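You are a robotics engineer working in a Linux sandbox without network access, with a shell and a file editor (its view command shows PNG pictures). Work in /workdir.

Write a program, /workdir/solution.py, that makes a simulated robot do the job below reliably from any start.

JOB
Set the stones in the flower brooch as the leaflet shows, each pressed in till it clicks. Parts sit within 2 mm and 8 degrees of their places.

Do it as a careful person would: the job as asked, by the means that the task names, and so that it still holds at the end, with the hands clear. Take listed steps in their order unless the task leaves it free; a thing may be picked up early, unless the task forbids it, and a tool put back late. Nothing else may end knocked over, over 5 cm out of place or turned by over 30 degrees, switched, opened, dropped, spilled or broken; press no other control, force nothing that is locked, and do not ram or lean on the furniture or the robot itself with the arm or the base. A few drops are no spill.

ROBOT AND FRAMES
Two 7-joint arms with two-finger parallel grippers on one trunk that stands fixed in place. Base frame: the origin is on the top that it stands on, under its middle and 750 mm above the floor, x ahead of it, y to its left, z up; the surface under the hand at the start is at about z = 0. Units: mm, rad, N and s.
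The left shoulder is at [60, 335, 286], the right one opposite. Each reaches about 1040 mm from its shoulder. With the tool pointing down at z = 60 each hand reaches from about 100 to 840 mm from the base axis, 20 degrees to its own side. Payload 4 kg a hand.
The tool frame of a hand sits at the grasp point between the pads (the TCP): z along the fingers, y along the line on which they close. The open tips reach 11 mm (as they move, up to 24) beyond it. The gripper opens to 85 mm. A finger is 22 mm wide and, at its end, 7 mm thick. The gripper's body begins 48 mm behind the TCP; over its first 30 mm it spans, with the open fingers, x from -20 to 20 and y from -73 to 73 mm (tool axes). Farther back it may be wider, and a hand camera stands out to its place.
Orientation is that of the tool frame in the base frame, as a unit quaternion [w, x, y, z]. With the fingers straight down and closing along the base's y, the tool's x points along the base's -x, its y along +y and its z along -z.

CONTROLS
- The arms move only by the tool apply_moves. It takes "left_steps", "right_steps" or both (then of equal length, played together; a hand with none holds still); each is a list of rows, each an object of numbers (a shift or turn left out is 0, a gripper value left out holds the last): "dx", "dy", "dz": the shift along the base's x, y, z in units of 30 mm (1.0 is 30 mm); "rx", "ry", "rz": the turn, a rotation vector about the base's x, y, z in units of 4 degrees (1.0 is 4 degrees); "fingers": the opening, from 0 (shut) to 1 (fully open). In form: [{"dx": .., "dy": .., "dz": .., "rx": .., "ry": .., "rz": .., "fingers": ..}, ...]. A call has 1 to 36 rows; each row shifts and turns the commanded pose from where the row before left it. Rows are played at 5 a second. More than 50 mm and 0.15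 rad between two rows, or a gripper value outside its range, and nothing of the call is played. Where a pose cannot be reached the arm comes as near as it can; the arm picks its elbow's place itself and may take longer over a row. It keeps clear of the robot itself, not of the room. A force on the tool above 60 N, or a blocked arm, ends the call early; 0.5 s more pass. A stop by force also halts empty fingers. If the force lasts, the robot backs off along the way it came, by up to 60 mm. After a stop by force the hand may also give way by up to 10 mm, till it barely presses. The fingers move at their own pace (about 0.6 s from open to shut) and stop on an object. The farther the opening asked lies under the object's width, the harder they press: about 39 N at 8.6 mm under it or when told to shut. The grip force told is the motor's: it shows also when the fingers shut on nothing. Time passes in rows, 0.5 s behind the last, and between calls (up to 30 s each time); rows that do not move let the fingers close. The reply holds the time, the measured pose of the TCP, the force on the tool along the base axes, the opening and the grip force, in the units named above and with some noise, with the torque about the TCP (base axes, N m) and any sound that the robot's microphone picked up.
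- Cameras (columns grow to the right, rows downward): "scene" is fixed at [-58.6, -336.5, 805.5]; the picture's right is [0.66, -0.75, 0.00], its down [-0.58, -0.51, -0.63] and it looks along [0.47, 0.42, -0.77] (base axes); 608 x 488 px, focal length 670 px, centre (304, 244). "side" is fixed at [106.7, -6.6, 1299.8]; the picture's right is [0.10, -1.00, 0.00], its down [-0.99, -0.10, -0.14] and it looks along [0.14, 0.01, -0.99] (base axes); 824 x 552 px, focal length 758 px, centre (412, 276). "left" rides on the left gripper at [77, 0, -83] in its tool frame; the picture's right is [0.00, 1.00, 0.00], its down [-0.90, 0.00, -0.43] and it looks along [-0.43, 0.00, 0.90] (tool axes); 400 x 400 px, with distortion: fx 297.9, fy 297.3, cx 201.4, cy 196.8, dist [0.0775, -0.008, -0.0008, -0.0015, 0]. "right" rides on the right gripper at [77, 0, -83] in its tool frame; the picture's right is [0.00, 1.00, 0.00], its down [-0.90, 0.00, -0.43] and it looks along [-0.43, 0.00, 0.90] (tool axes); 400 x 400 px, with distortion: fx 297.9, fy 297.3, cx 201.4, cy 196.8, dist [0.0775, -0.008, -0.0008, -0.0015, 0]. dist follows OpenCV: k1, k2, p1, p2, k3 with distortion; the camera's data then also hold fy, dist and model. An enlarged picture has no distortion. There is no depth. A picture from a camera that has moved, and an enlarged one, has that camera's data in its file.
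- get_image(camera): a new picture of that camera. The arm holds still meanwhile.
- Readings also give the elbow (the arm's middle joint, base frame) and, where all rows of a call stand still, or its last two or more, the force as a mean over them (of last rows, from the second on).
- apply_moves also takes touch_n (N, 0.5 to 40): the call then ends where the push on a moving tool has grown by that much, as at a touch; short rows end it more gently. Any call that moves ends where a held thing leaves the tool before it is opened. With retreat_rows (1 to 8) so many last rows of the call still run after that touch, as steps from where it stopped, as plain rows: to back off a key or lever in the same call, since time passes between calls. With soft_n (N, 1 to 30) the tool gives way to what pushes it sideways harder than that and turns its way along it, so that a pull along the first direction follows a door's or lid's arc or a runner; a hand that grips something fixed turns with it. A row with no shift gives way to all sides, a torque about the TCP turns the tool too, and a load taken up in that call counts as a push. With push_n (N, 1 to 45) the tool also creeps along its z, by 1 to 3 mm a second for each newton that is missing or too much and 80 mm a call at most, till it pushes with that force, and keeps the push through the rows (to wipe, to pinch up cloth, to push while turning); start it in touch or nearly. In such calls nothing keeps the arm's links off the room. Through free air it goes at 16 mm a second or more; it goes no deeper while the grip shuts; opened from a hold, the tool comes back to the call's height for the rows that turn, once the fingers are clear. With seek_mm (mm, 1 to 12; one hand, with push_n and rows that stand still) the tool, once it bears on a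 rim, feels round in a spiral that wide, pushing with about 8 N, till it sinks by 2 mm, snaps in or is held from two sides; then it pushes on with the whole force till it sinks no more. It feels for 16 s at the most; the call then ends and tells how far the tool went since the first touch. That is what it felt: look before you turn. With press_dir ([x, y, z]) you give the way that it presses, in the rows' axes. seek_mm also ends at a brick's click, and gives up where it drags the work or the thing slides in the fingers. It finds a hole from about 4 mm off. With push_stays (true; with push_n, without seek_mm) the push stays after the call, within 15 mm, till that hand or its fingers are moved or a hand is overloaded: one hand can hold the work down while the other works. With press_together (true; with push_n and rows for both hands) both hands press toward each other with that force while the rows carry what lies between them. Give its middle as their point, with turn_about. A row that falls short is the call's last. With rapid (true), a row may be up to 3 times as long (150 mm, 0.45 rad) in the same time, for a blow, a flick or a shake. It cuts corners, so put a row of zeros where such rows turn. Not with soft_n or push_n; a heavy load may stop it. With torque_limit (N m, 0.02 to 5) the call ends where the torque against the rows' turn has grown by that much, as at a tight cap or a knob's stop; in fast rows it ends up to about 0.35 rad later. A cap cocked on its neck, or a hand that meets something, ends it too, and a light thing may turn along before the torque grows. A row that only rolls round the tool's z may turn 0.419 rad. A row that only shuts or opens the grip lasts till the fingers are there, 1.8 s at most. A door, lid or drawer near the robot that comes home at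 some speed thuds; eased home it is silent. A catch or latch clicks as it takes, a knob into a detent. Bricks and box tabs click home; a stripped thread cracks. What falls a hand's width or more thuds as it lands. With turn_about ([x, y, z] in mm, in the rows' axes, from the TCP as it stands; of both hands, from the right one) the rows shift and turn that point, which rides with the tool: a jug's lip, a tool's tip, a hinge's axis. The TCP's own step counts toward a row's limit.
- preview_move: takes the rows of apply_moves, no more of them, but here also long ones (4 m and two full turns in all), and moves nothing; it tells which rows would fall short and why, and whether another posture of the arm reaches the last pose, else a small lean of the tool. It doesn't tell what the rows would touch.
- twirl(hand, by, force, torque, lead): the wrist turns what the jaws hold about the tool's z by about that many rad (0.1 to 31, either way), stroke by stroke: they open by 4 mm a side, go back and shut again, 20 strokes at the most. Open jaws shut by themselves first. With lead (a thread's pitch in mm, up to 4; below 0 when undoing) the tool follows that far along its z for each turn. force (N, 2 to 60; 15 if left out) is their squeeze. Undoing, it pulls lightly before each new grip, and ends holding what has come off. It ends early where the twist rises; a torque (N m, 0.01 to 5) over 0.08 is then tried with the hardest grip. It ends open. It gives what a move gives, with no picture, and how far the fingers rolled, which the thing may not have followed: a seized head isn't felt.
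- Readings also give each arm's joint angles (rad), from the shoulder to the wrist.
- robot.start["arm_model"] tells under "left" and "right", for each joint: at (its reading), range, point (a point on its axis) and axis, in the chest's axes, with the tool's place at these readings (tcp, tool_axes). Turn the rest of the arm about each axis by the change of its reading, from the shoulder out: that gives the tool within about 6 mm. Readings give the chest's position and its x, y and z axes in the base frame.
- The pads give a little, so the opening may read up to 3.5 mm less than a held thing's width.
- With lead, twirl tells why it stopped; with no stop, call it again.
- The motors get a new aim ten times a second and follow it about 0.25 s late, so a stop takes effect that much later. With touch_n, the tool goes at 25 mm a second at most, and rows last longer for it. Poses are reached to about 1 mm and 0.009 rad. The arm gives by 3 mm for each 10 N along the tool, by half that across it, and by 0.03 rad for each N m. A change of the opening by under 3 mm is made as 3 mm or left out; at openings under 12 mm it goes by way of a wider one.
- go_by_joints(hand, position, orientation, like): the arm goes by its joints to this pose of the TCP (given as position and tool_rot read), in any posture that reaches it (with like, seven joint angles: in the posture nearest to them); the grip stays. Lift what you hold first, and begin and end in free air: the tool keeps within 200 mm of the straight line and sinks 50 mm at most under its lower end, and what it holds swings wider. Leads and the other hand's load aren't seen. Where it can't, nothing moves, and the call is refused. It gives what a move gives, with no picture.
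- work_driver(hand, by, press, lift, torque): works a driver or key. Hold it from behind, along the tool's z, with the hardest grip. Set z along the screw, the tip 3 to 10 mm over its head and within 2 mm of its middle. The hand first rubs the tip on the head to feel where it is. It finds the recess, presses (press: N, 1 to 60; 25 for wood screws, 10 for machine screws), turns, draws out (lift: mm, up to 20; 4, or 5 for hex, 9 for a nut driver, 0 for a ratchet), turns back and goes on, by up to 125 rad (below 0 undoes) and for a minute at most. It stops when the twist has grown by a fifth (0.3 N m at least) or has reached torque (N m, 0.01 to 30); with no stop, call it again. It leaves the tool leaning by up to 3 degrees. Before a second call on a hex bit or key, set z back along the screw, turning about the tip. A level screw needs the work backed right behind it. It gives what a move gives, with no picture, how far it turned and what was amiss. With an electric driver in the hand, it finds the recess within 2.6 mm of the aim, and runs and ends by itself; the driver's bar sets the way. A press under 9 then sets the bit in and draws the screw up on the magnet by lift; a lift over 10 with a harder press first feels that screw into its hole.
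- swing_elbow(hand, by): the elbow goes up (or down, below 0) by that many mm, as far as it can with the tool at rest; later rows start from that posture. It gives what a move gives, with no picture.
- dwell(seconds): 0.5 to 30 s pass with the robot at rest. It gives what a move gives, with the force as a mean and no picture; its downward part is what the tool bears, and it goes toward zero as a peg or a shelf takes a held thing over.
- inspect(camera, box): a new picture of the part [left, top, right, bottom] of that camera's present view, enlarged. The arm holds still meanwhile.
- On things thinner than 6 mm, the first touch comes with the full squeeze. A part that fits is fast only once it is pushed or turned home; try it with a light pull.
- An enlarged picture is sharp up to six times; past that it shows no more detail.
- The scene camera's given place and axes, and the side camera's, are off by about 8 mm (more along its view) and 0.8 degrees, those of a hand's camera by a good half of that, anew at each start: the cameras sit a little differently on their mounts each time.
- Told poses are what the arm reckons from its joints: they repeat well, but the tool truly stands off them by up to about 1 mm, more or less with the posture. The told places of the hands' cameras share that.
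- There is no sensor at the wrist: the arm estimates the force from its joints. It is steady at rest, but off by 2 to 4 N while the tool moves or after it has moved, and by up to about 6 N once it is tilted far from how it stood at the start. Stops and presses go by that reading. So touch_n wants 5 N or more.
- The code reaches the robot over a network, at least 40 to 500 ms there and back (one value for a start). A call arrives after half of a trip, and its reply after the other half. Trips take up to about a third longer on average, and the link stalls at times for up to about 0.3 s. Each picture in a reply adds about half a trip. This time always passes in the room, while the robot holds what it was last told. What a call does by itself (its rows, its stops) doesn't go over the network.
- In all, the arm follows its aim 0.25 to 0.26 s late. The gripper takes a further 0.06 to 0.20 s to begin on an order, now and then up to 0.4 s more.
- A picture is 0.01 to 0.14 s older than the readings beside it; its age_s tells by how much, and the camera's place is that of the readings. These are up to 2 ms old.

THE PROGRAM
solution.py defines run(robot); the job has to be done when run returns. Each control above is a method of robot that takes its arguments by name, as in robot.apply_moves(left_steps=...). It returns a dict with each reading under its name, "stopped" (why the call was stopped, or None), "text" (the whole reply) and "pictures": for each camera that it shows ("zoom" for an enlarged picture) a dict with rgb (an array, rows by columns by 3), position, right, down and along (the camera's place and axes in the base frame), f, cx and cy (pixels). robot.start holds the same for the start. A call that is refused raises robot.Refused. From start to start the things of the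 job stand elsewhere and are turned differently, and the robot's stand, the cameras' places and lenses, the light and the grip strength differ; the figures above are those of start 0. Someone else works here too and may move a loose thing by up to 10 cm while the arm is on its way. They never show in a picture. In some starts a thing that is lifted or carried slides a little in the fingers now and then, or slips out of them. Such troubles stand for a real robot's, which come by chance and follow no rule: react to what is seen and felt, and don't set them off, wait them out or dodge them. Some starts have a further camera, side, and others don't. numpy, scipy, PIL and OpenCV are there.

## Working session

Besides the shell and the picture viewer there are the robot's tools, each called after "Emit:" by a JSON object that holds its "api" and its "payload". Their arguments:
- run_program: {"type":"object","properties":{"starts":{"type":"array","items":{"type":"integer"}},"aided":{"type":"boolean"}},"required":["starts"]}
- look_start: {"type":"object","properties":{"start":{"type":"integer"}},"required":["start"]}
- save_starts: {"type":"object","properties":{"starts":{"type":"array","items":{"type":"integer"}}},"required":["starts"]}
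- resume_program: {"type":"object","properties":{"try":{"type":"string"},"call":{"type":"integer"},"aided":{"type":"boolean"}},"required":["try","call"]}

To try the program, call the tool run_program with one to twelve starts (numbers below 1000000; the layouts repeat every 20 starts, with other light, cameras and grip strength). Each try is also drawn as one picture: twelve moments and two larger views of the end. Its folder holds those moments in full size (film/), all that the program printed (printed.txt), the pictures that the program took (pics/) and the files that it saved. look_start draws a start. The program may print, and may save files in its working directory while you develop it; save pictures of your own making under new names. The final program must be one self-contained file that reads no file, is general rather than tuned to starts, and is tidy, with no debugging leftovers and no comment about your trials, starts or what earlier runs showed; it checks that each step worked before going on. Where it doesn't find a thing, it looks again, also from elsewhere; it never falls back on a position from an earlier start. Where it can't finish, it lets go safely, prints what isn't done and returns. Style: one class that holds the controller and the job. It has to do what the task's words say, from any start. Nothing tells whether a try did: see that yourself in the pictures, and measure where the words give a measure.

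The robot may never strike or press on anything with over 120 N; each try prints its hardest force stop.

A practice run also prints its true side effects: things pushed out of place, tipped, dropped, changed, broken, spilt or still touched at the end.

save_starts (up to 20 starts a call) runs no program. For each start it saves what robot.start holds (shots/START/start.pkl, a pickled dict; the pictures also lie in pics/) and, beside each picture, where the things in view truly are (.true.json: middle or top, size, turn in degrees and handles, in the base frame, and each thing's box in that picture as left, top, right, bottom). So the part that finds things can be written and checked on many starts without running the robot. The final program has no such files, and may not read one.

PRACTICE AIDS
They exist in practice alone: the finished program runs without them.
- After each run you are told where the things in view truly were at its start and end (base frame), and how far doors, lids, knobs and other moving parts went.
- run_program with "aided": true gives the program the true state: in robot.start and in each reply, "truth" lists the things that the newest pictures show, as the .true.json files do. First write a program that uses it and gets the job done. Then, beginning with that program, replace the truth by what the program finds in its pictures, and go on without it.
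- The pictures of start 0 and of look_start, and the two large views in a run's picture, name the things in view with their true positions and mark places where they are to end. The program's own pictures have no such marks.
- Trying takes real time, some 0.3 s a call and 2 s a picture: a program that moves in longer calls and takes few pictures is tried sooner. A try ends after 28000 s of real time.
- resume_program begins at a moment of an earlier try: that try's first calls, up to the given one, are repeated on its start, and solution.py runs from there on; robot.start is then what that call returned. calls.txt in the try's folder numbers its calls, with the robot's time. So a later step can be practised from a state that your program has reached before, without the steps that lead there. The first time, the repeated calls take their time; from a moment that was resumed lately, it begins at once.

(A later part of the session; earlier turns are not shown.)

```bash
cd /workdir; sed -n 420,860p dev/core.py
```

```text
        return path is not None and self.move(hand, path, 42.0 if load is None else 28.0)

    def set_fingers(self, hand, opening):
        if abs(opening - self.opening[hand]) > 0.5:
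            self.opening[hand] = opening
            self.play(hand, [{"fingers": float(np.clip(opening / FULL_OPENING, 0, 1))}, {}])
        return self.reply[hand + "_grip_width"]

    def is_wound_up(self, hand):
        """Whether an arm has left the posture with the elbow on top, for which its reach is reckoned."""
        joints = self.reply[hand + "_joint angles"]
        return joints[1] < -0.1 or abs(joints[0]) > 2.5 or abs(joints[2]) > 1.7 or abs(joints[4]) > 2.2

    def park(self, hand):
        """Takes a hand high up on its own side, where the arm is unwound by its joints if need be."""
        goal = PARK * [1, SIDE[hand], 1, SIDE[hand], 1]
        if np.abs(self.pose[hand] - goal).max() > 1:
            path = self.block and self.plan_path(hand, [goal], self.opening[hand])
            if not (path and self.move(hand, path)):
                clear = self.raised(self.pose[hand], 110, self.opening[hand])
                self.move(hand, [clear, np.r_[clear[:2], max(clear[2], LEAFLET_TOP + 50), clear[3], 0.0]])
                if self.pose[hand][2] > LEAFLET_TOP:
                    self.move(hand, [np.r_[goal[:3], clear[3], 0.0]])
        if (self.is_wound_up(hand) or np.abs(self.pose[hand] - goal).max() > 1) and self.pose[hand][2] > 105:
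            rot = self.tool_axes(goal)
            try:
                self.take_reply(self.robot.go_by_joints(
                    hand=hand, position=(goal[:3] - TCP_TO_TIPS * rot[:, 2]).tolist(),
                    orientation=np.roll(Rotation.from_matrix(rot).as_quat(), 1).tolist(), like=PARK_JOINTS))
            except self.robot.Refused:
                return
            self.pose[hand] = goal
            self.take_up_pose(hand)
            if np.abs(self.pose[hand] - goal).max() < 5:
                self.pose[hand] = goal

    def use(self, hand):
        """Parks the other hand, and takes over this one's measure of the fixture."""
        self.park("left" if hand == "right" else "right")
        if hand != self.hand and hand in self.blocks:
            block, place = self.blocks[hand], self.to_body(self.block, self.frame.origin)
            self.frame, self.block = self.body(block.rot @ self.block.rot.T @ self.frame.rot, self.to_world(block, place)), block
        self.hand = hand
        if self.is_wound_up(hand):
            self.park(hand)

    # ---------------------------------------------------------------- pictures

    @staticmethod
    def mounted(view, mount):
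        """The view with the camera's place corrected for how it sits on the hand."""
        view.axes = view.told_axes @ Rotation.from_rotvec(mount[:3]).as_matrix()
        view.eye = view.told_eye + view.told_axes @ mount[3:]
        return view

    def look(self, hand, point=None, radius=0.0):
        """A picture from a hand: all that it sees, or enlarged around a point."""
        lens = self.robot.start["pictures"][hand]
        size = lens["rgb"].shape[0]
        box = [0, 0, size, size]
        if point is not None:
            tips, rot = self.measured(hand)
            view = self.mounted(SimpleNamespace(told_axes=rot @ CAMERA_AXES, told_eye=tips + rot @ CAMERA), self.mount[hand])
            ray = (point - view.eye) @ view.axes
            side = int(np.clip(2 * radius * lens["f"] / max(ray[2], 1), size / 6 + 1, size))
            slope = ray[:2] / max(ray[2], 1)
            middle = slope * (1 + lens["dist"][0] * min(slope @ slope, 1)) * lens["f"] + [lens["cx"], lens["cy"]]
            left, top = (int(value) for value in np.clip(middle - side / 2, 0, size - side))
            box = [left, top, left + side, top + side]
        picture = self.robot.inspect(camera=hand, box=box)["pictures"]["zoom"]
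        rgb = picture["rgb"].astype(np.float32)
        if point is None and hand not in self.blocks:
            lit = rgb[(rgb.min(axis=2) > 40) & (rgb.max(axis=2) < 240)]
            if len(lit):
                self.gains[hand] = 1 / np.median(lit / lit.mean(axis=1, keepdims=True), axis=0)
        axes = Rotation.from_matrix(np.c_[picture["right"], picture["down"], picture["along"]]).as_matrix()
        view = SimpleNamespace(rgb=cv2.GaussianBlur(rgb * self.gains[hand], (0, 0), 0.8), f=picture["f"],
                               centre=np.array([picture["cx"], picture["cy"]]) - 0.5,
                               told_axes=axes, told_eye=np.array(picture["position"], float))
        return self.mounted(self.with_edges(view), self.mount[hand])

    @staticmethod
    def with_edges(view):
        """Adds a view's grain, and its edges' directions as doubled angles, the faint ones weighing like the bold."""
        view.shades = cv2.GaussianBlur(np.sqrt(view.rgb + 4), (0, 0), 0.8)
        view.grain = max(2.6 * np.percentile(np.linalg.norm(view.shades[:, 3:] - view.shades[:, :-3], axis=2), 10), 0.04)
        field = ((cv2.Sobel(view.shades, -1, 0, 1) - 1j * cv2.Sobel(view.shades, -1, 1, 0)) ** 2).sum(axis=2)
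        field /= np.abs(field) + cv2.GaussianBlur(np.abs(field), (0, 0), 4.5) + (6 * view.grain) ** 2
        view.field = cv2.GaussianBlur(np.dstack([field.real, field.imag]), (0, 0), 2.0)
        return view

    @staticmethod
    def project(view, points):
        rays = (points - view.eye) @ view.axes
        return rays[..., :2] / np.maximum(rays[..., 2:], 1e-3) * view.f + view.centre

    def rays(self, view, pixels):
        slopes = (np.asarray(pixels, float) - view.centre) / view.f
        return self.unit(np.concatenate([slopes, np.ones_like(slopes[..., :1])], axis=-1) @ view.axes.T)

    def on_level(self, view, pixels, height):
        rays = self.rays(view, pixels)
        return view.eye + rays * (height - view.eye[2]) / np.minimum(rays[..., 2:], -1e-3)

    @staticmethod
    def inside(view, pixels, border=3.0):
        return ((pixels > border) & (pixels < np.array(view.rgb.shape[1::-1]) - 1 - border)).all(axis=-1)

    def sample(self, view, image, points):
        pixels = self.project(view, points).astype(np.float32)
        return cv2.remap(image, pixels[..., 0], pixels[..., 1], cv2.INTER_LINEAR, borderMode=cv2.BORDER_REPLICATE)

    @staticmethod
    def level_grid(xs, ys, height):
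        x, y = np.meshgrid(xs, ys)
        return np.dstack([x, y, np.full_like(x, height)])

    @staticmethod
    def goldness(view):
        red, blue = view.rgb[..., 0], view.rgb[..., 2]
        return np.clip(((red - blue) / (red + 10) - 0.2) / 0.25, 0, 1)

    @staticmethod
    def colour_mask(view, kind):
        hue, saturation, value = cv2.split(cv2.cvtColor(view.rgb, cv2.COLOR_RGB2HSV))
        low, high = STONE_HUE[kind]
        vivid = saturation * value / (value + 12) > (0.38 if kind == "amber" else 0.27)
        return ((hue > low) & (hue < high) & vivid).astype(np.uint8)

    def camera_pose(self, hand, point, distance, yaw, pitch, slant):
        """The pose from which a hand's camera sees a point that far off, slanted toward the fingers."""
        camera = self.mounted(SimpleNamespace(told_axes=CAMERA_AXES, told_eye=CAMERA), self.mount[hand] * (hand in self.blocks))
        ray = camera.axes @ CAMERA_AXES.T @ [-np.sin(np.radians(slant)), 0, np.cos(np.radians(slant))]
        return np.r_[point - self.tool_axes([0, 0, 0, yaw, pitch]) @ (camera.eye + distance * ray), yaw, pitch]

    # ---------------------------------------------------------------- the block, and the cameras' mounts

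    def spot_block(self, view):
        """The pale block with the gold frame on the dark board, roughly, or None."""
        xs, ys = np.arange(-20.0, 620, 2), np.arange(-400.0, 400, 2)
        grid = self.level_grid(xs, ys, BLOCK_TOP + 2)
        image = self.sample(view, np.dstack([np.log(view.rgb.mean(axis=2) + 10), self.goldness(view)]), grid)
        patch = self.level_grid(np.arange(-92.0, 93, 2), np.arange(-92.0, 93, 2), 0.0)
        best = (0.6, None)
        for yaw in range(0, 360, 5):
            local = (patch @ self.turn(yaw))[..., :2]
            gold = np.any([np.linalg.norm((local - NEST[:2] - cup.place) / np.add(STONE_HALF[cup.kind][::-1], 3), axis=2) < 1
                           for cup in self.cups], axis=0)
            template = np.dstack([(np.abs(local) < BLOCK_HALF).all(axis=2), gold]).astype(np.float32)
            _, score, _, (column, row) = cv2.minMaxLoc(cv2.matchTemplate(image, template, cv2.TM_CCOEFF_NORMED))
            if score > best[0]:
                best = (score, self.body(self.turn(yaw), [xs[column] + 92, ys[row] + 92, 0.0]))
        return best[1]

    def block_edges(self, view, reach):
        """Pixels on the edges of the block's top that stand against the dark board, and their outward ways."""
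        eye, half = self.to_body(self.block, view.eye), np.r_[BLOCK_HALF, 0]
        sides = [way for way in np.array([[1, 0, 0], [0, 1, 0], [-1, 0, 0], [0, -1, 0]]) if eye @ way < np.abs(way) @ half]
        ways = np.repeat(sides, 12, axis=0)
        along = np.tile(np.linspace(-0.85, 0.85, 12), len(sides))[:, None] * np.cross(UP, ways)
        points = self.to_world(self.block, (ways + along) * half + UP * BLOCK_EDGE)
        outward, offsets = ways @ self.block.rot.T, np.arange(-reach, reach, 0.2)
        profiles = self.sample(view, view.rgb, points[:, None] + offsets[:, None] * outward[:, None]).mean(axis=2)
        falls = np.maximum(profiles[:, :-2] - profiles[:, 2:], 0) ** 3 + 1e-9
        falls *= np.abs(offsets[1:-1] - offsets[1:-1][falls.argmax(axis=1), None]) < 2
        pixels = self.project(view, points + outward * (falls @ offsets[1:-1] / falls.sum(axis=1))[:, None])
        clear = (profiles[:, -1] < 0.7 * profiles.max(axis=1)) & self.inside(view, pixels)
        return pixels[clear], ways[clear]

    def fit_block(self, hand, views):
        """Fits the block's place and the camera's mount to the block's edges. Gives the misfit."""
        def misfit(values):
            block, errors = self.body(self.turn(values[6]), values[7:]), []
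            for view, (pixels, ways) in zip(views, edges):
                local = self.to_body(block, self.on_level(self.mounted(view, values[:6]), pixels, values[9] + BLOCK_EDGE))
                errors.append((local * ways).sum(axis=1) - np.abs(ways[:, :2]) @ BLOCK_HALF)
            return np.r_[np.concatenate(errors), values[:3] * 30, values[3:6] * 0.06, values[9] * 4]

        for reach in (20, 6, 2.5):
            edges = [self.block_edges(view, reach) for view in views]
            if min(len(pixels) for pixels, _ in edges) < 12:
                return np.inf
            guess = np.r_[self.mount[hand], self.heading(self.block.rot[:, 0]), self.block.origin]
            fit = least_squares(misfit, guess, loss="soft_l1", f_scale=0.3, x_scale="jac")
            errors = np.abs(misfit(fit.x)[:-7])
            self.mount[hand], self.block = fit.x[:6], self.body(self.turn(fit.x[6]), fit.x[7:])
        return np.percentile(errors, 85)

    def calibrate(self, hand):
        """Looks at the block from several sides until the camera's mount is known."""
        views, middle = [], self.to_world(self.block, UP * BLOCK_TOP)
        for yaw, pitch, distance, slant, aside in (
                (20, 20, 320, 25, 90), (20, 20, 320, 25, -90), (20, -12, 210, 18, 0), (110, 0, 210, 20, 0),
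                (190, -8, 320, 25, 90), (190, -8, 320, 25, -90), (190, 22, 200, 22, 0), (150, 0, 300, 20, 0),
                (60, 25, 240, 20, 0), (60, -12, 300, 20, 0), (230, -5, 250, 20, 0)):
            point = middle + self.turn(SIDE[hand] * yaw)[:, 1] * SIDE[hand] * aside
            (pose,), (strain,) = self.posture(hand, self.camera_pose(hand, point, distance, SIDE[hand] * yaw, pitch, slant))
            if strain < 1 and self.plan_path(hand, [pose], FULL_OPENING) and self.travel(hand, pose):
                views.append(self.look(hand, middle, 105))
                if self.fit_block(hand, views) < 1.0 and len(views) >= 7:
                    self.blocks[hand] = self.block
                    return True
        return False

    def measure_leaflet(self, view):
        """Finds the line where the white leaflet meets the table behind the board."""
        xs, ys = np.arange(LEAFLET_FOOT - 8, LEAFLET_FOOT + 55, 0.5), np.arange(-130.0, 131, 5)
        best = 0.04
        for yaw in np.arange(-7, 7.1, 0.5):
            points = self.to_world(self.block, self.level_grid(xs, ys, 0.0) @ self.turn(yaw).T)
            shades = np.log(self.sample(view, view.rgb, points).mean(axis=2) + 10)
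            rises = np.percentile(shades[:, 8:] - shades[:, :-8], 40, axis=0)
            if rises.max() > best:
                best, self.leaflet = rises.max(), SimpleNamespace(way=self.turn(yaw)[:, 0], foot=xs[rises.argmax() + 4] - 1.5)

    def look_down(self, hand, x, y):
        """A wide view of the table around a point from high up, or None."""
        angles = np.array(list(itertools.product((10, 35, 60, 100, 140, 180), (25, 35, 45, 10, -5, -20))), float)
        poses, strain = self.posture(hand, [self.camera_pose(hand, np.array([x, y, 0.0]), 430, SIDE[hand] * yaw, pitch, max(pitch, 10))
                                            for yaw, pitch in angles])
        cost = strain + np.abs(poses[:, 3]) / 150 + np.abs(angles[:, 1] - 28) / 70
        for pose in poses[np.argsort(np.where(strain < 1, cost, np.inf))[:min(4, (strain < 1).sum())]]:
            if self.travel(hand, pose) if self.block else self.move(hand, [pose]):
                return self.look(hand)
        return None

    def find_block(self, hand):
        """Looks for the block from above, from one place after another, and calibrates the camera on it."""
        self.use(hand)
        self.set_fingers(hand, FULL_OPENING)
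        for x, y in ((310, 20), (260, 120), (370, 100), (230, -40)):
            view = self.look_down(hand, x, SIDE[hand] * y)
            block = view and self.spot_block(view)
            if block:
                self.block, self.frame = block, self.body(block.rot, self.to_world(block, NEST))
                if self.calibrate(hand):
                    self.frame = self.body(self.block.rot, self.to_world(self.block, NEST))
                    self.measure_leaflet(self.mounted(view, self.mount[hand]))
                    return
            self.park(hand)
        raise RuntimeError(f"the {hand} hand's camera does not find the brooch's block")

    # ---------------------------------------------------------------- fitting shapes to edges

    def edge_profiles(self, view, image, points, tangents, reach):
        """What the image shows across each edge, with the normals and offsets that were scanned."""
        normals = self.unit(np.cross(tangents, points - view.eye))
        offsets = np.linspace(-reach, reach, 25)
        scan = points[:, None] + offsets[:, None] * normals[:, None]
        profiles = np.mean([self.sample(view, image, scan + along * tangents[:, None]) for along in (-0.35, 0, 0.35)], axis=0)
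        return normals, offsets, profiles, self.inside(view, self.project(view, points))

    def fit_edges(self, body, find_edges, reaches, stiffness):
        """Shifts and turns a body until its edges lie on those found in the pictures."""
        total = np.zeros(6)
        for reach in reaches:
            points, normals, offsets, weights = find_edges(body, reach)
            system = np.c_[normals, np.cross(points - body.origin, normals)]
            change, trust = np.zeros(6), weights
            for _ in range(4):
                weighted = system.T * trust
                change = np.linalg.solve(weighted @ system + np.diag(stiffness), weighted @ offsets - stiffness * total)
                trust = weights / (1 + ((offsets - system @ change) / (0.25 * reach)) ** 2)
            total += change
            body = self.body(Rotation.from_rotvec(change[3:]).as_matrix() @ body.rot, body.origin + change[:3], body.kind)
        body.support = float(trust.sum())
        return body

    def frame_edges(self, view, frame, reach):
        """Where the settings' outlines pass from gold to the block behind them."""
        angles = np.radians(np.arange(0, 360, 7.5))
        circle = np.c_[np.cos(angles), np.sin(angles)]
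        eye, points, tangents = self.to_body(frame, view.eye), [], []
        for cup in self.cups:
            for wall, height, far in ((3.2, cup.rim - 0.5, True), (2.55, 0.3, False)):
                half = np.add(STONE_HALF[cup.kind][::-1], wall)
                ring = np.c_[cup.place + circle * half, np.full(len(circle), height)]
                facing = ((ring - eye)[:, :2] * circle / half).sum(axis=1) > 0
                points.append(ring[facing == far])
                tangents.append(np.c_[circle[:, ::-1] * half * [-1, 1], np.zeros(len(circle))][facing == far])
        points, tangents = self.to_world(frame, np.vstack(points)), self.unit(np.vstack(tangents)) @ frame.rot.T
        normals, offsets, profiles, inside = self.edge_profiles(view, view.gold, points, -tangents, reach)
        falls = np.maximum(-np.diff(profiles, axis=1), 0)
        found = falls @ (offsets[1:] + offsets[:-1]) / 2 / (falls.sum(axis=1) + 1e-6)
        weights = np.clip(profiles[:, :3].mean(axis=1) - profiles[:, -3:].mean(axis=1) - 0.3, 0, 0.5) / 0.5
        return points, normals, found, weights * inside * self.in_sight(view, points)

    def in_sight(self, view, points):
        """Which points of the frame are hidden neither by the fingers nor by stones in it."""
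        slopes = (self.project(view, points) - view.centre) / view.f
        seen = (slopes[:, 1] < 0.04) | (np.abs(slopes[:, 0]) > 0.22 + 1.2 * np.maximum(slopes[:, 1] - 0.2, 0))
        sight = self.unit(view.eye - points)
        for cup in self.cups:
            if cup.filled:
                offsets = self.cup_point(cup, 2.0) - points
                miss = np.linalg.norm(np.cross(offsets, sight), axis=1)
                seen &= miss > STONE_HALF[cup.kind][1] + 2.0
        return seen

    def measure_frame(self, view):
        """Measures the frame, which has some play in its nest. False if it is not seen there."""
        view.gold = self.goldness(view)
        level = self.body(self.turn(self.heading(self.frame.rot[:, 0])), np.r_[self.frame.origin[:2], self.block.origin[2] + BLOCK_TOP])
        frame = self.fit_edges(level, lambda body, reach: self.frame_edges(view, body, reach),
                               (4.0, 3.0, 2.0, 1.5, 1.0, 1.0), np.array([0.02, 0.02, 3.0, 3e4, 3e4, 30.0]))
        if frame.support < 25:
            return False
        self.frame = frame
        return True

    def visible_edges(self, view, stone):
        """Points on the edges of a stone's facets that face the camera, and the edges' directions."""
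        rings = self.stone_rings(stone.kind)
        following, eye = np.roll(rings, -1, axis=1), self.to_body(stone, view.eye)
        facets = np.cross(following[:-1] - rings[:-1], rings[1:] - rings[:-1])
        front = ((eye - rings[:-1]) * facets).sum(axis=2) > 0
        ribs = front | np.roll(front, 1, axis=1)
        ribs[0] = False
        front = np.vstack([np.full(12, eye[2] < 0), front, np.full(12, eye[2] > STONE_HEIGHT)])
        hoops = front[:-1] | front[1:]
        starts = self.to_world(stone, np.vstack([rings[hoops], rings[:-1][ribs]]))
        ends = self.to_world(stone, np.vstack([following[hoops], rings[1:][ribs]]))
        return np.vstack([starts + part * (ends - starts) for part in (0.3, 0.7)]), np.tile(self.unit(ends - starts), (2, 1))

    @staticmethod
    def edge_strength(view, steps):
        return np.clip(np.linalg.norm(steps, axis=-1) / view.grain - 2.5, 0, 4) / 4

    def stone_edges(self, views, stone, reach):
        """Where the pictures show the visible edges of a stone's facets."""
        found = []
        for view in views:
            points, tangents = self.visible_edges(view, stone)
            normals, offsets, profiles, inside = self.edge_profiles(view, view.shades, points, tangents, reach)
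            lag = max(1, round(0.12 / (offsets[1] - offsets[0])))
            steps, offsets = profiles[:, 2 * lag:] - profiles[:, :-2 * lag], offsets[lag:-lag]
            best = (np.linalg.norm(steps, axis=2) * np.exp(-(offsets / reach) ** 2)).argmax(axis=1)
            found.append((points, normals, offsets[best], self.edge_strength(view, steps[np.arange(len(best)), best]) * inside))
        return [np.concatenate(part) for part in zip(*found)]

    def sideways(self, view, point, span, step):
        """A grid of shifts across a view's line of sight to a point."""
        sight, steps = self.unit(point - view.eye), np.arange(-span, span + 0.1, step)
        across = self.unit(np.cross(view.axes[:, 1], sight))
        return np.array(list(itertools.product(steps, steps))) @ [across, np.cross(sight, across)]

    def best_shift(self, view, stone, shifts):
        """The stone, moved by the shift that brings the most of its edges onto the picture's, and how many."""
        points, tangents = self.visible_edges(view, stone)
        pixels = self.project(view, points)
        ways = (self.unit(self.project(view, points + 0.1 * tangents) - pixels) @ [1, 1j]) ** 2
        moves = self.project(view, stone.origin + shifts) - self.project(view, stone.origin)
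        found = cv2.remap(view.field, pixels.astype(np.float32) + moves.astype(np.float32)[:, None], None, cv2.INTER_NEAREST)
        scores = found.reshape(len(shifts), -1) @ np.c_[ways.real, ways.imag].astype(np.float32).ravel() / np.sqrt(len(points))
        return self.body(stone.rot, stone.origin + shifts[scores.argmax()], stone.kind), scores.max()

    def shifted_onto_edges(self, view, stone, span):
        return self.best_shift(view, stone, self.sideways(view, stone.origin, span, 0.25))[0]

    def track_stone(self, views, stone, reaches=(0.8, 0.6, 0.4, 0.3), stiffness=(0.05, 0.05, 0.05, 2, 2, 2)):
        """Refines a stone's pose, and notes how much of its facet pattern and of its crown the pictures bear out."""
        stone = self.fit_edges(stone, lambda body, reach: self.stone_edges(views, body, reach), reaches, np.array(stiffness))
        points, _, offsets, weights = self.stone_edges(views, stone, 0.6)
        hits = weights * np.exp(-0.5 * (offsets / 0.15) ** 2)
        on_crown = self.to_body(stone, points)[:, 2] > 10.9
        stone.merit = ((hits - 0.25).sum() + (hits[on_crown] - 0.35).sum()) / len(views)
        stone.crown = hits[on_crown].sum() / max(on_crown.sum(), 1)
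        return stone

    def stone_pose(self, views, kind, near):
        """The likeliest pose of a stone that lies any way up near a point, from two views."""
        angles = [(way, tilt, spin - way) for tilt in range(0, 181, 10)
                  for way in np.linspace(0, 360, max(1, round(36 * np.sin(np.radians(tilt)))), endpoint=False)
                  for spin in range(0, 180 if kind == "green" else 30, 10 if tilt % 180 else 5)]
        sight, across = self.unit(near - views[0].eye), self.sideways(views[0], near, 7.8, 0.6)
        along = np.array(list(itertools.product(np.arange(-12, 12.1, 0.8), (-1, -0.5, 0, 0.5, 1))))
        along = along @ [sight, self.unit(np.cross(sight, near - views[1].eye))]
        guesses = []
        for rot in Rotation.from_euler("ZYZ", angles, degrees=True).as_matrix():
            stone, first = self.best_shift(views[0], self.body(rot, near - rot[:, 2] * STONE_HEIGHT / 2, kind), across)
            stone, second = self.best_shift(views[1], stone, along)
            guesses.append((first + second, self.tilt(rot), stone))
        guesses.sort(key=lambda guess: -guess[0])
        rivals = []
        for low, high in ((-1, 5), (5, 45), (45, 75), (75, 105), (105, 165), (165, 181)):
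            starts = [stone for _, tilt, stone in guesses if low < tilt < high][:5]
            fits = [self.track_stone(views, stone, (1.2, 0.8, 0.6, 0.4, 0.3)) for stone in starts]
            rivals.append(self.reconciled(views, max(fits, key=lambda fit: fit.merit)))
        return max(rivals, key=lambda fit: fit.merit)

    def reconciled(self, views, stone):
        """A stone's pose, refined with the cameras shifted by the little that their views of it disagree."""
        views = [SimpleNamespace(**vars(view)) for view in views]
        for _ in range(2):
            alone = [self.track_stone([view], self.shifted_onto_edges(view, stone, 1.5), stiffness=(1, 1, 1, 5, 5, 5)) for view in views]
            shifts = np.array([self.stone_middle(fit) for fit in alone]) - self.stone_middle(stone)
            for view, shift in zip(views, shifts):
                view.eye = view.eye - shift + shifts.mean(axis=0)
            stone = self.track_stone(views, stone)
        return stone

    # ---------------------------------------------------------------- finding the loose stones

    def spot_stones(self, view):
        """The patches of a stone's colour and size in a wide view that are not part of the brooch."""
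        found = []
        for kind in STONE_HALF:
            mask = cv2.morphologyEx(self.colour_mask(view, kind), cv2.MORPH_CLOSE, np.ones((3, 3), np.uint8))
            for contour in cv2.findContours(mask, cv2.RETR_EXTERNAL, cv2.CHAIN_APPROX_NONE)[0]:
                pixel, radius = cv2.minEnclosingCircle(contour)
                height = self.support_height(self.on_level(view, pixel, BOARD_TOP + 7))
                middle = self.on_level(view, pixel, height + (10 if height == BLOCK_TOP else 7))
                scale = ((middle - view.eye) @ view.axes[:, 2]) / view.f
                area = cv2.contourArea(cv2.convexHull(contour)) * scale ** 2
                if not (70 < area < 750 and radius * scale < 21 and self.inside(view, np.array(pixel), radius)):
                    continue
                is_gold = kind == "amber" and height == BLOCK_TOP
                beyond = self.to_body(self.block, middle) @ self.leaflet.way - self.leaflet.foot
                if not self.is_set(middle) and not is_gold and beyond < 25:
                    found.append(self.spot(kind, middle, max(beyond, 0) / 10))
        return found

    @staticmethod
    def spot(kind, middle, doubt):
        return SimpleNamespace(kind=kind, middle=middle, doubt=doubt)

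    def note_stones(self, view):
        """Brings the list of loose stones up to date with a wide view."""
        for spot in self.spot_stones(view):
            twins = [other for other in self.loose
                     if other.kind == spot.kind and np.linalg.norm((other.middle - spot.middle)[:2]) < 14]
            if twins:
                twins[0].middle = spot.middle
            else:
                self.loose.append(spot)

    def survey(self, hand, shift=0.0):
        """Looks down on a hand's half of the table."""
        self.use(hand)
        self.set_fingers(hand, 0.0)
        x, y = self.block.origin[:2]
```

```bash
cd /workdir; sed -n 860,1303p dev/core.py
```

```text
        x, y = self.block.origin[:2]
        for ahead in (x + 120 - shift, 170 - shift):
            view = self.look_down(hand, ahead, y / 3 + SIDE[hand] * (120 + shift))
            if view:
                self.note_stones(view)

    def hands_for(self, point):
        """Both hands, the one first that reaches a point with more ease."""
        def effort(hand):
            span = np.linalg.norm(point[:2] - SHOULDER[:2] * [1, SIDE[hand]])
            return max(span - 450, 3 * (340 - span), 0) + 25 * (hand != self.hand)

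        return sorted(SIDE, key=effort)

    def viewpoints(self, hand, middle):
        """Pairs of free poses from which a hand's camera sees a point from two directions, the best first."""
        options = []
        for yaw, pitch, farther in itertools.product(range(0, 360, 15), (0, 15, -12, 28, -25, 40), (0, 28)):
            pair, strain = self.posture(hand, [self.camera_pose(hand, middle, 180 + farther, yaw, pitch, farther / 7),
                                               self.camera_pose(hand, middle, 195 + farther, yaw, pitch, 35)])
            eyes = pair[:, :3] + self.tool_axes(pair) @ CAMERA
            sight = middle + self.unit(eyes - middle)[:, None] * np.arange(12, 150, 6)[:, None]
            hidden = max(0, 11 - self.distance(sight).min())
            if strain.max() < 1 and abs(pair[0, 3] - pair[1, 3]) < 1:
                swing = abs(pair[0, 3] - self.pose[hand][3])
                cost = 2 * strain.max() + abs(pitch) / 20 + farther / 30 + hidden / 3 + swing / 200
                options.append((cost + self.dice.random() / 3, pair))
        return (pair for _, pair in sorted(options, key=lambda option: option[0]) if self.clearance(pair, 60.0).min() > 8)

    def is_set(self, point):
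        return any(np.linalg.norm((point - self.cup_point(cup))[:2]) < 9 for cup in self.cups if cup.filled)

    def shows_colour(self, view, stone):
        """Whether most of what a view shows of a stone has that stone's colour."""
        points = self.to_world(stone, self.stone_rings(stone.kind) * [0.7, 0.7, 0.7] + 2 * UP)
        return self.sample(view, self.colour_mask(view, stone.kind), points).mean() > 0.5

    def examine(self, spot):
        """Looks closely at a spotted stone and takes it off the list. Gives its pose, or None."""
        self.loose = [other for other in self.loose if other is not spot]
        middle, near = spot.middle, []
        for hand in self.hands_for(middle):
            self.use(hand)
            pair = next((pair for pair in itertools.islice(self.viewpoints(hand, middle), 10) if self.plan_path(hand, pair, 60.0)), None)
            if pair is None or not self.travel(hand, pair[0]):
                continue
            self.set_fingers(hand, 60.0)
            wide = self.look(hand)
            self.note_stones(wide)
            near = [other.middle for other in self.loose if other.kind == spot.kind and np.linalg.norm(other.middle - middle) < 20]
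            coloured = self.shows_colour(wide, self.body(np.eye(3), middle - UP * STONE_HEIGHT / 2, spot.kind))
            if not near and not coloured and self.support_height(middle) < BLOCK_TOP:
                return None
            middle = min(near, key=lambda other: np.linalg.norm(other - spot.middle), default=middle)
            self.loose = [other for other in self.loose if np.linalg.norm(other.middle - middle) > 8]
            views = [self.look(hand, middle, 21)]
            if self.travel(hand, pair[1]):
                views.append(self.look(hand, middle, 21))
                stone = self.stone_pose(views, spot.kind, middle)
                stone.doubt = spot.doubt
                if self.is_set(stone.origin) and stone.origin[2] < BLOCK_TOP + 9:
                    return None
                seen_again = near and spot.doubt > 0.4 and self.support_height(middle) > 0
                if any(self.shows_colour(view, stone) for view in views) and (stone.merit > LEAST_MERIT or seen_again):
                    return self.settled(stone)
                if not near:
                    return None
                break
        self.loose.append(self.spot(spot.kind, middle, max(spot.doubt, 0) + 0.5))
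        return None

    def search_block(self, kind, shift):
        """The pose of a stone that has come to lie on the block, where the frame may have its colour. Or None."""
        hand = self.hands_for(self.block.origin)[0]
        self.use(hand)
        self.set_fingers(hand, FULL_OPENING)
        if not self.look_down(hand, self.block.origin[0] + 100 - shift, self.block.origin[1]):
            return None
        grid = self.to_world(self.block, self.level_grid(np.arange(-80.0, 81), np.arange(-65.0, 66), BLOCK_TOP + 10))
        view, places = self.look(hand, grid[65, 80], 95), []
        mask = cv2.morphologyEx(self.sample(view, self.colour_mask(view, kind), grid), cv2.MORPH_CLOSE, np.ones((2, 2), np.uint8))
        breadth = cv2.distanceTransform(mask, cv2.DIST_L2, 5)
        while breadth.max() > 4.5 and len(places) < 5:
            place = grid.reshape(-1, 3)[breadth.argmax()]
            breadth[np.linalg.norm(grid - place, axis=2) < 14] = 0
            places += [] if self.is_set(place) else [place]
        stones = [self.examine(self.spot(kind, place, 0.0)) for place in places]
        return max(filter(None, stones), key=lambda stone: stone.merit, default=None)

    def settled(self, stone):
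        """The stone's pose, with its height drawn toward that of what it lies on."""
        corners = self.to_world(stone, self.stone_rings(stone.kind).reshape(-1, 3))
        gap = min(corner[2] - self.support_height(corner) for corner in corners)
        if abs(gap) < (1.5 if self.support_height(stone.origin) == BLOCK_TOP else 3.5):
            stone.origin = stone.origin - 0.75 * gap * UP
        self.leaflet.foot = max(self.leaflet.foot, (self.to_body(self.block, corners) @ self.leaflet.way).max() - 2)
        return stone

    def is_short_of(self, kind):
        """Whether the list holds fewer clearly seen stones of a kind than there are settings for them."""
        return sum(spot.kind == kind and spot.doubt < 1 for spot in self.loose) < sum(cup.kind == kind and not cup.filled for cup in self.cups)

    def find_stone(self, kind):
        """The pose of a loose stone of a kind, or None. Looks round again while one is missing."""
        for shift in (0, 45, -45, 90):
            for hand in self.hands_for(self.block.origin):
                if self.is_short_of(kind):
                    self.survey(hand, shift)
            stone = self.search_block(kind, shift) if self.is_short_of(kind) else None
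            spots = [spot for spot in self.loose if spot.kind == kind]
            if stone or spots:
                return stone or self.examine(min(spots, key=lambda spot: spot.doubt + np.linalg.norm(spot.middle - self.block.origin) / 1000))
        raise RuntimeError(f"no loose {kind} stone is to be seen")

    # ---------------------------------------------------------------- planning grasps

    def held_points(self, stone, pose):
        """A stone's corners in the axes of the hand that takes it at a pose."""
        return (self.to_world(stone, self.stone_rings(stone.kind).reshape(-1, 3)) - pose[:3]) @ self.tool_axes(pose)

    def grasp(self, hand, stone, pose, cup):
        """A grasp at a pose with the widest opening that fits there, or None. Setbacks make it less choosy."""
        points = self.held_points(stone, pose)
        width, approach = np.ptp(points[:, 1]), [self.backed_off(pose, way) for way in (0, 10, 22, STAND_OFF)]
        for opening, gap in ((width + 10, 0.6), (width + 7.5, 0.6), (width + 5.5, np.clip(1.2 - 0.3 * cup.tries, -1.2, 0.6))):
            if min(self.clearance(approach, opening).min(), self.clearance(pose, width)[0]) > gap:
                return SimpleNamespace(hand=hand, pose=pose, opening=opening, width=width, points=points, put=None)
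        return None

    def failures_near(self, poses):
        """How many grasps much like each of these have failed."""
        offsets = np.atleast_2d(poses)[:, None] - np.reshape(self.failed_grasps, (-1, 5))
        return (np.abs(self.wrap(offsets)) < [12, 12, 12, 20, 12]).all(axis=2).sum(axis=1)

    def is_upright(self, stone, within):
        return stone.merit > LEAST_MERIT and stone.crown > LEAST_CROWN and self.tilt(stone.rot) < within

    def setting_grasps(self, hand, stone, cup):
        """Upright grasps with which a stone goes straight into its setting, the best first."""
        turns, width = np.arange(0, 360, 180 if cup.kind == "green" else 30), 2 * STONE_HALF[cup.kind][1]
        places = []
        for turn, offset, height in itertools.product(turns, (0, 4, -4), (4.3, 5.3)):
            yaw = self.heading(self.frame.rot[:, 1]) + turn
            tips = self.cup_point(cup, height - CATCH_DEPTH) + self.turn(yaw)[:, 0] * offset
            (pose,), (strain,) = self.posture(hand, np.r_[tips, yaw, 0])
            room = min(self.clearance(pose, width + 3.5)[0], 1.5)
            if strain < 1 and room > 0:
                places.append((2 * strain - 2 * room + abs(offset) / 10 + height / 3, pose, offset, height))
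        options = []
        for (cost, place, offset, height), turn in itertools.product(sorted(places, key=lambda entry: entry[0])[:6], turns):
            yaw = self.heading(stone.rot[:, 0]) + turn
            tips = stone.origin + UP * height + self.turn(yaw)[:, 0] * offset
            (pose,), (strain,) = self.posture(hand, np.r_[tips, yaw, 0])
            if strain < 1:
                swing = abs(pose[3] - place[3]) + abs(pose[3] - self.pose[hand][3]) / 2
                room = min(self.clearance(pose, width + 10)[0], 4)
                options.append((cost + 2 * strain + swing / 200 - room / 2 + self.failures_near(pose)[0]
                                + self.dice.random() * cup.tries / 4, pose, place))
        for _, pose, place in sorted(options, key=lambda option: option[0]):
            grasp = self.grasp(hand, stone, pose, cup)
            if grasp:
                grasp.place = place
                yield grasp

    def grips(self, hand, stone, yaw):
        """The poses at one yaw that get the pads onto a stone, and what speaks against each."""
        pitch, offset, depth = np.array(list(itertools.product(PITCHES, (0, 3, -3, 6, -6, 9, -9), (5, 3, 1, -1)))).T
        rots = self.tool_axes(np.c_[np.zeros((len(pitch), 3)), np.full(len(pitch), yaw), pitch])
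        girdle = self.to_world(stone, np.outer(np.linspace(1.2, 8.45, 8), UP))
        tips = girdle.mean(axis=0) + rots[:, :, 0] * offset[:, None] + rots[:, :, 2] * depth[:, None]
        poses, strain = self.posture(hand, np.c_[tips, np.full(len(pitch), yaw), pitch])
        on_pad = (girdle - tips[:, None]) @ rots
        cover = (np.clip((11 - np.abs(on_pad[..., 0])) / 2.5, 0, 1) * np.clip(-on_pad[..., 2] / 2.5, 0, 1)).mean(axis=1)
        corners = self.to_world(stone, self.stone_rings(stone.kind).reshape(-1, 3))
        usable = (strain < 1) & (cover > 0.2) & (tips[:, 2] - 11 * np.abs(np.sin(np.radians(pitch))) > corners[:, 2].min() + 0.6)
        closing = np.abs(rots[0, :, 1] @ stone.rot)
        square = closing.max() if stone.kind == "green" else max(closing[2], np.hypot(*closing[:2]))
        cost = np.degrees(np.arccos(min(square, 1))) / 4 + 6 * (1 - cover) + np.abs(offset) / 8 + np.abs(pitch) / 90 + 2 * strain
        room = self.clearance(poses[usable] + [0, 0, 1.5, 0, 0], np.ptp(corners @ rots[0, :, 1]) + 6)
        return poses[usable][room > -1], (cost[usable] + np.interp(room, [-1, 0.5, 3], [8, 2, 0]))[room > -1]

    def turning_grasps(self, hand, stone, cup):
        """Grasps with which a stone is brought to a free spot and turned toward upright, the best first."""
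        base = [self.heading(stone.rot[:, 0])] + [self.heading(stone.rot[:, 2])] * (5 < self.tilt(stone.rot) < 175)
        found = [self.grips(hand, stone, yaw) for yaw in np.add.outer(base, np.arange(0, 360, 15)).ravel()]
        poses, cost = (np.concatenate(part) for part in zip(*found))
        if not len(poses):
            return
        rots, ups = self.tool_axes(poses), self.tool_axes(np.c_[np.zeros((len(PITCHES), 4)), PITCHES])[:, 2]
        heights = (self.to_world(stone, self.stone_rings(stone.kind).reshape(-1, 3)) - poses[:, None, :3]) @ rots @ ups.T
        tilts = np.degrees(np.arccos(np.clip(stone.rot[:, 2] @ rots @ ups.T, -1, 1)))
        drop = np.maximum(heights.min(axis=1) + 11 * np.abs(np.sin(np.radians(PITCHES))), 0)
        on_end = np.maximum(np.ptp(heights, axis=1) - 2 * STONE_HALF[stone.kind][1] - 4, 0)
        landing = np.interp(tilts, *LANDING_COST) * (stone.merit > LEAST_MERIT) + drop / 3 + on_end / 2 + np.abs(PITCHES) / 90
        cost = cost + landing.min(axis=1) + 4 * self.failures_near(poses) + self.dice.random(len(cost)) * cup.tries / 4
        tried = []
        for row in np.argsort(cost):
            if any(np.abs(poses[row, 3:] - other).max() < 12 for other in tried):
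                continue
            grasp, column = self.grasp(hand, stone, poses[row], cup), landing[row].argmin()
            if grasp:
                tried.append(poses[row, 3:])
                grasp.cost, grasp.put = cost[row], self.put_down_pose(grasp, cup, PITCHES[column], tilts[row, column])
                if grasp.put is not None:
                    yield grasp

    def put_down_pose(self, grasp, cup, pitch, tilt):
        """A pose that lays a held stone on a free spot of the board where it can be taken again, or None."""
        setter = self.hands_for(self.cup_point(cup))[0]
        spots = self.to_world(self.block, [[x, side * y, BOARD_TOP] for x in (-70, -30, 10, 50)
                                           for y in (105, 140, 175, 205) for side in (1, -1)])
        room = np.array([min([np.linalg.norm(spot - other.middle) for other in self.loose] + [70]) for spot in spots])
        grid = np.array(list(itertools.product(range(len(spots)), range(0, 360, 15))))
        poses = np.c_[spots[grid[:, 0]], grid[:, 1], np.full(len(grid), pitch)]
        points = grasp.points @ self.tool_axes([0, 0, 0, 0, pitch]).T
        poses[:, 2] += max(-points[:, 2].min(), 11 * abs(np.sin(np.radians(pitch))))
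        poses, strain = self.posture(grasp.hand, poses)
        again = np.c_[poses[:, :4], np.full(len(grid), -0.8 * pitch if tilt > 60 else 0.0)]
        strain_again = self.posture(grasp.hand if tilt > 60 else setter, again)[1]
        cost = 2 * strain + strain_again + (70 - room[grid[:, 0]]) / 10 + np.abs(poses[:, 3] - grasp.pose[3]) / 200
        cost += np.linalg.norm(poses[:, :2] - grasp.pose[:2], axis=1) / 400 + self.dice.random(len(grid)) * cup.tries / 6
        for index in np.argsort(np.where(strain < 1, cost, np.inf))[:min(40, (strain < 1).sum())]:
            if self.clearance(np.array([poses[index], again[index]]) + [0, 0, 9, 0, 0], grasp.width + 12).min() > 4:
                return poses[index]
        return None

    def workable(self, grasp):
        """Whether the arm gets to a grasp, and on with the stone to where it is to go."""
        self.use(grasp.hand)
        hand, goal = grasp.hand, grasp.place if grasp.put is None else grasp.put
        there = self.route(hand, self.pose[hand], grasp.pose, grasp.opening)
        onward = self.route(hand, grasp.pose, goal, grasp.width, grasp.points)
        return bool(there and onward) and self.can_follow(hand, there + onward)

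    def plan_grasp(self, stone, cup):
        """The best grasp: one for setting the stone if there is any, or else one for turning it. Or None."""
        hands = self.hands_for(stone.origin)
        for hand in hands if self.is_upright(stone, 8) else []:
            for grasp in itertools.islice(self.setting_grasps(hand, stone, cup), 6):
                if self.workable(grasp):
                    return grasp
        grasps = [grasp for hand in hands for grasp in itertools.islice(self.turning_grasps(hand, stone, cup), 12)]
        grasps.sort(key=lambda grasp: grasp.cost + (grasp.hand != self.hand))
        return next((grasp for grasp in grasps if self.workable(grasp)), None)

    # ---------------------------------------------------------------- handling a stone

    def holds(self, grasp):
        width, force = self.reply[grasp.hand + "_grip_width"], self.reply[grasp.hand + "_gripper_force"]
        return force > 6 and width > self.opening[grasp.hand] + 1

    def release(self, hand, by):
        """Opens the fingers a little and takes them away."""
        self.set_fingers(hand, self.reply[hand + "_grip_width"] + by)
        self.carried = None
        self.move(hand, [self.raised(self.pose[hand], self.pose[hand][2] + 40, self.opening[hand])], 10.0)

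    def pick(self, grasp, stone):
        """Takes and lifts a stone after a last look at it. True if it is in the hand."""
        hand = grasp.hand
        self.set_fingers(hand, grasp.opening)
        if not self.travel(hand, self.backed_off(grasp.pose, STAND_OFF)):
            return False
        view = self.look(hand, self.stone_middle(stone), 21)
        seen = self.track_stone([view], self.shifted_onto_edges(view, stone, 4.0), stiffness=(1, 1, 1, 300, 300, 300))
        if stone.merit <= LEAST_MERIT:
            seen = stone
        elif seen.merit < LEAST_MERIT / 2 or (grasp.put is None and not self.is_upright(seen, 8)):
            return False
        if grasp.put is None:
            sight = self.stone_middle(seen) - view.eye
            seen.origin = seen.origin - sight * (seen.origin[2] - stone.origin[2]) / sight[2]
        if self.feel(hand, grasp.pose + np.r_[self.stone_middle(seen) - self.stone_middle(stone), 0, 0], 8.0, 4.0) < 2.5:
            tips, rot = self.measured(hand)
            grasp.held = self.body(rot.T @ seen.rot, (seen.origin - tips) @ rot, stone.kind)
            grasp.held.origin[1] -= self.stone_middle(grasp.held)[1]
            self.set_fingers(hand, grasp.width - 5)
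            self.carried = grasp
            lifted = self.pose[hand] + [0, 0, 3, 0, 0]
            if self.holds(grasp) and self.move(hand, [lifted, self.backed_off(lifted, 18)], 12.0) and self.holds(grasp):
                return True
        self.release(hand, 9.0 if self.carried else 0.0)
        self.failed_grasps.append(grasp.pose)
        return False

    def below_hand(self, grasp):
        """Where the held stone comes to lie if it leaves the fingers here."""
        tips, rot = self.measured(grasp.hand)
        middle = tips + rot @ grasp.points.mean(axis=0)
        return np.r_[middle[:2], self.support_height(middle) + 7]

    def put_down(self, grasp, cup, goal):
        """Lays the held stone on the board, at another spot if something is in the way. Gives where it is."""
        hand = grasp.hand
        for _ in range(3):
            if goal is None or not self.travel(hand, goal + [0, 0, 18, 0, 0], grasp.points) or not self.holds(grasp):
                break
            if self.feel(hand, goal - [0, 0, 4, 0, 0], 6.0, 1.5) < 9:
                break
            self.loose.append(self.spot(cup.kind, self.below_hand(grasp), 2.0))
            goal = self.put_down_pose(grasp, cup, goal[4], 0.0)
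        if self.holds(grasp) and self.pose[hand][2] > self.below_hand(grasp)[2] + 18:
            self.feel(hand, np.r_[self.pose[hand][:2], 0.0, self.pose[hand][3:]], 6.0, 3.0)
        place = self.below_hand(grasp)
        self.release(hand, 8.0)
        return place

    def check_grip(self, grasp):
        """Measures the stone's pose in the hand anew. False if it has slid or tipped."""
        tips, rot = self.measured(grasp.hand)
        expected = self.body(rot @ grasp.held.rot, tips + rot @ grasp.held.origin, grasp.held.kind)
        view = self.look(grasp.hand, self.stone_middle(expected), 19)
        seen = self.track_stone([view], self.shifted_onto_edges(view, expected, 3.0), stiffness=(1, 1, 1, 30, 30, 30))
        sight = self.stone_middle(seen) - view.eye
        seen.origin = seen.origin - sight * (seen.origin[2] - expected.origin[2]) / sight[2]
        grasp.held = self.body(rot.T @ seen.rot, (seen.origin - tips) @ rot, seen.kind)
        return self.is_upright(seen, 6) and np.linalg.norm(seen.origin - expected.origin) < 2.4

    def find_frame(self, grasp, cup):
        """Carries the held stone to a place from which the camera measures the frame. True if it does."""
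        hand, yaw = grasp.hand, grasp.place[3]
        middle = (self.cup_point(cup) + 2 * self.frame.origin) / 3
        hovers = np.array([np.r_[middle[:2] + self.turn(yaw)[:2, 0] * ahead, 58, yaw, 0] for ahead in (52, 35, 15)])
        for hover in hovers[np.argsort(np.maximum(self.posture(hand, hovers)[1], 0.8), kind="stable")]:
            if not (self.travel(hand, hover, grasp.points) and self.holds(grasp)):
                return False
            if self.measure_frame(self.look(hand, middle, 64)):
                return True
        self.blocks.clear()
        return False

    def insert(self, grasp, cup):
        """Lowers the held stone into its setting until it rests on the catch. True if it does."""
        hand, yaw = grasp.hand, grasp.place[3]
        if not (self.find_frame(grasp, cup) and self.check_grip(grasp)):
            return False
        if cup.kind == "green":
            yaw -= self.wrap(self.heading(self.tool_axes(self.pose[hand]) @ grasp.held.rot[:, 0]) - self.heading(self.frame.rot[:, 1]), 180)
        rim = np.r_[self.cup_point(cup) - self.tool_axes([0, 0, 0, yaw, 0]) @ grasp.held.origin, yaw, 0]
        if not self.move(hand, [np.r_[rim[:2], 58, rim[3:]]], 25.0):
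            return False
        for nudge in ((0, 0), (1.0, 0), (-1.0, 0), (0, 1.0), (0, -1.0)):
            target = rim + np.r_[self.turn(yaw)[:2, :2] @ nudge, 0, 0, 0]
            self.feel(hand, target + [0, 0, 2.5, 0, 0], 8.0, 3.0)
            if self.holds(grasp):
                self.take_up_pose(hand)
                self.feel(hand, target - [0, 0, 8, 0, 0], 6.0, 1.0)
            if self.holds(grasp) and rim[2] - self.pose[hand][2] > CATCH_DEPTH - 1.2:
                return True
            if not self.holds(grasp) or not self.move(hand, [target + [0, 0, 8, 0, 0]], 8.0):
                break
        return False

    def rests_in(self, stone, cup):
        """Whether a stone lies upright in its setting."""
        offset = stone.origin - self.cup_point(cup, -CATCH_DEPTH)
        return self.is_upright(stone, 9) and np.linalg.norm(offset[:2]) < 2.2 and offset[2] < 2

    def seen_in(self, view, cup):
        """The pose of the stone that a view shows in a setting."""
        starts = [self.body(self.frame.rot @ self.turn(90 + spin), self.cup_point(cup, -CATCH_DEPTH - 0.5), cup.kind)
                  for spin in ((0,) if cup.kind == "green" else (0, 7.5, 15, 22.5))]
        fits = [self.track_stone([view], self.shifted_onto_edges(view, start, 2.5), stiffness=(1, 1, 1, 30, 30, 2)) for start in starts]
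        return max(fits, key=lambda stone: stone.merit)

    def press(self, hand, cup):
        """Presses on a stone with the shut fingers, harder each time, until it clicks. True if it does."""
        top = self.cup_point(cup, STONE_HEIGHT - CATCH_DEPTH)
        yaws = self.pose[hand][3] + np.array([0, 30, -30, 60, -60, 90, -90])
        poses, strain = self.posture(hand, [np.r_[top, yaw, 0] for yaw in yaws])
        pose, snaps = poses[np.argmin(np.maximum(strain, 0.8))], self.snaps
        if not self.travel(hand, pose + [0, 0, 25, 0, 0]):
            return False
        self.set_fingers(hand, 0.0)
        if self.feel(hand, pose + [0, 0, 2.5, 0, 0], 8.0, 4.0) < 1.5:
            for force, step in ((24.0, 1.0), (34.0, 1.0), (40.0, 1.2), (40.0, 2.5), (40.0, 3.5)):
                if self.snaps == snaps:
                    self.feel(hand, pose - [0, 0, 22, 0, 0], force, step)
                    self.move(hand, [pose + [0, 0, 3, 0, 0]], 5.0)
            cup.presses += 1
        self.move(hand, [pose + [0, 0, 30, 0, 0]], 20.0)
        if self.snaps == snaps and cup.presses == 3:
            print(f"One {cup.kind} stone sits in its setting, but no click was heard under the hardest press.")
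        return self.snaps > snaps or cup.presses == 3

    # ---------------------------------------------------------------- the job

    def get_bearings(self):
        """Has each hand find the block and look round, unless it has done so."""
        for hand in ("right", "left"):
            if hand not in self.blocks:
                self.find_block(hand)
                self.survey(hand)

    def try_stone(self, cup):
        """Does the next thing that a setting needs: sets a stone, or lays one ready. False at a setback."""
        stone = self.find_stone(cup.kind)
        if stone is None:
            return False
        cup.filled = self.rests_in(stone, cup) and self.press(self.hand, cup)
        if cup.filled:
            return True
        grasp = None if self.rests_in(stone, cup) and cup.presses else self.plan_grasp(stone, cup)
        if grasp is None or not self.pick(grasp, stone):
            self.loose.append(self.spot(cup.kind, self.stone_middle(stone), stone.doubt + 0.25))
            return False
        hand, snaps = grasp.hand, self.snaps
        if grasp.put is not None or not self.insert(grasp, cup):
            goal = self.put_down_pose(grasp, cup, 0.0, 0.0) if grasp.put is None else grasp.put
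            self.loose.append(self.spot(cup.kind, self.put_down(grasp, cup, goal if self.holds(grasp) else None), -1.0))
            return grasp.put is not None
        self.release(hand, 3.8)
        in_place = self.rests_in(self.seen_in(self.look(hand, self.cup_point(cup, 3.0), 21), cup), cup)
        cup.filled = self.snaps > snaps or (in_place and self.press(hand, cup))
        if not cup.filled:
            self.loose.append(self.spot(cup.kind, self.cup_point(cup, 4.0), -1.0))
        return cup.filled

    def fill(self, cup):
        for _ in range(MOST_TRIES):
            self.get_bearings()
            if not self.try_stone(cup):
                cup.tries += 1
            if cup.filled:
                return
        raise RuntimeError(f"the next {cup.kind} stone could not be set")

    def run(self):
        try:
            for hand in SIDE:
                self.park(hand)
            for cup in self.cups:
                self.fill(cup)
        except (RuntimeError, self.robot.Refused) as trouble:
            left = [cup for cup in self.cups if not cup.filled]
            print(f"Not done: {trouble}. Still to be set: {', '.join(cup.kind for cup in left)}.")
            if self.carried:
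                self.put_down(self.carried, left[0], None)
        for hand in SIDE:
            self.park(hand)


def run(robot):
    BroochSetter(robot).run()
```

```bash
cd /workdir; python - <<'E'
import ast,re
src=open('dev/core.py').read()
t=ast.parse(src)
names=[]
for n in t.body:
    if isinstance(n,ast.Assign):
        for x in ast.walk(n.targets[0]):
            if isinstance(x,ast.Name): names.append(x.id)
    if isinstance(n,ast.ClassDef):
        names+=[f.name for f in n.body if isinstance(f,ast.FunctionDef)]
for n in names:
    c=len(re.findall(r'\b'+n+r'\b',src))
    if c<2: print('unused',n,c)
print('truth' in src, 'open(' in src, 'imwrite' in src, len(re.findall(r'print\(',src)))
E
python -m pyflakes dev/core.py 2>&1 | head; cp dev/core.py dev/core_v24.py; cp dev/core.py solution.py; python -c "import solution; print('ok')"; md5sum solution.py
```

```text
unused __init__ 1
False False False 3
python3.13: No module named pyflakes
ok
bef69182d591073cc69f03a970a47e78  solution.py
```

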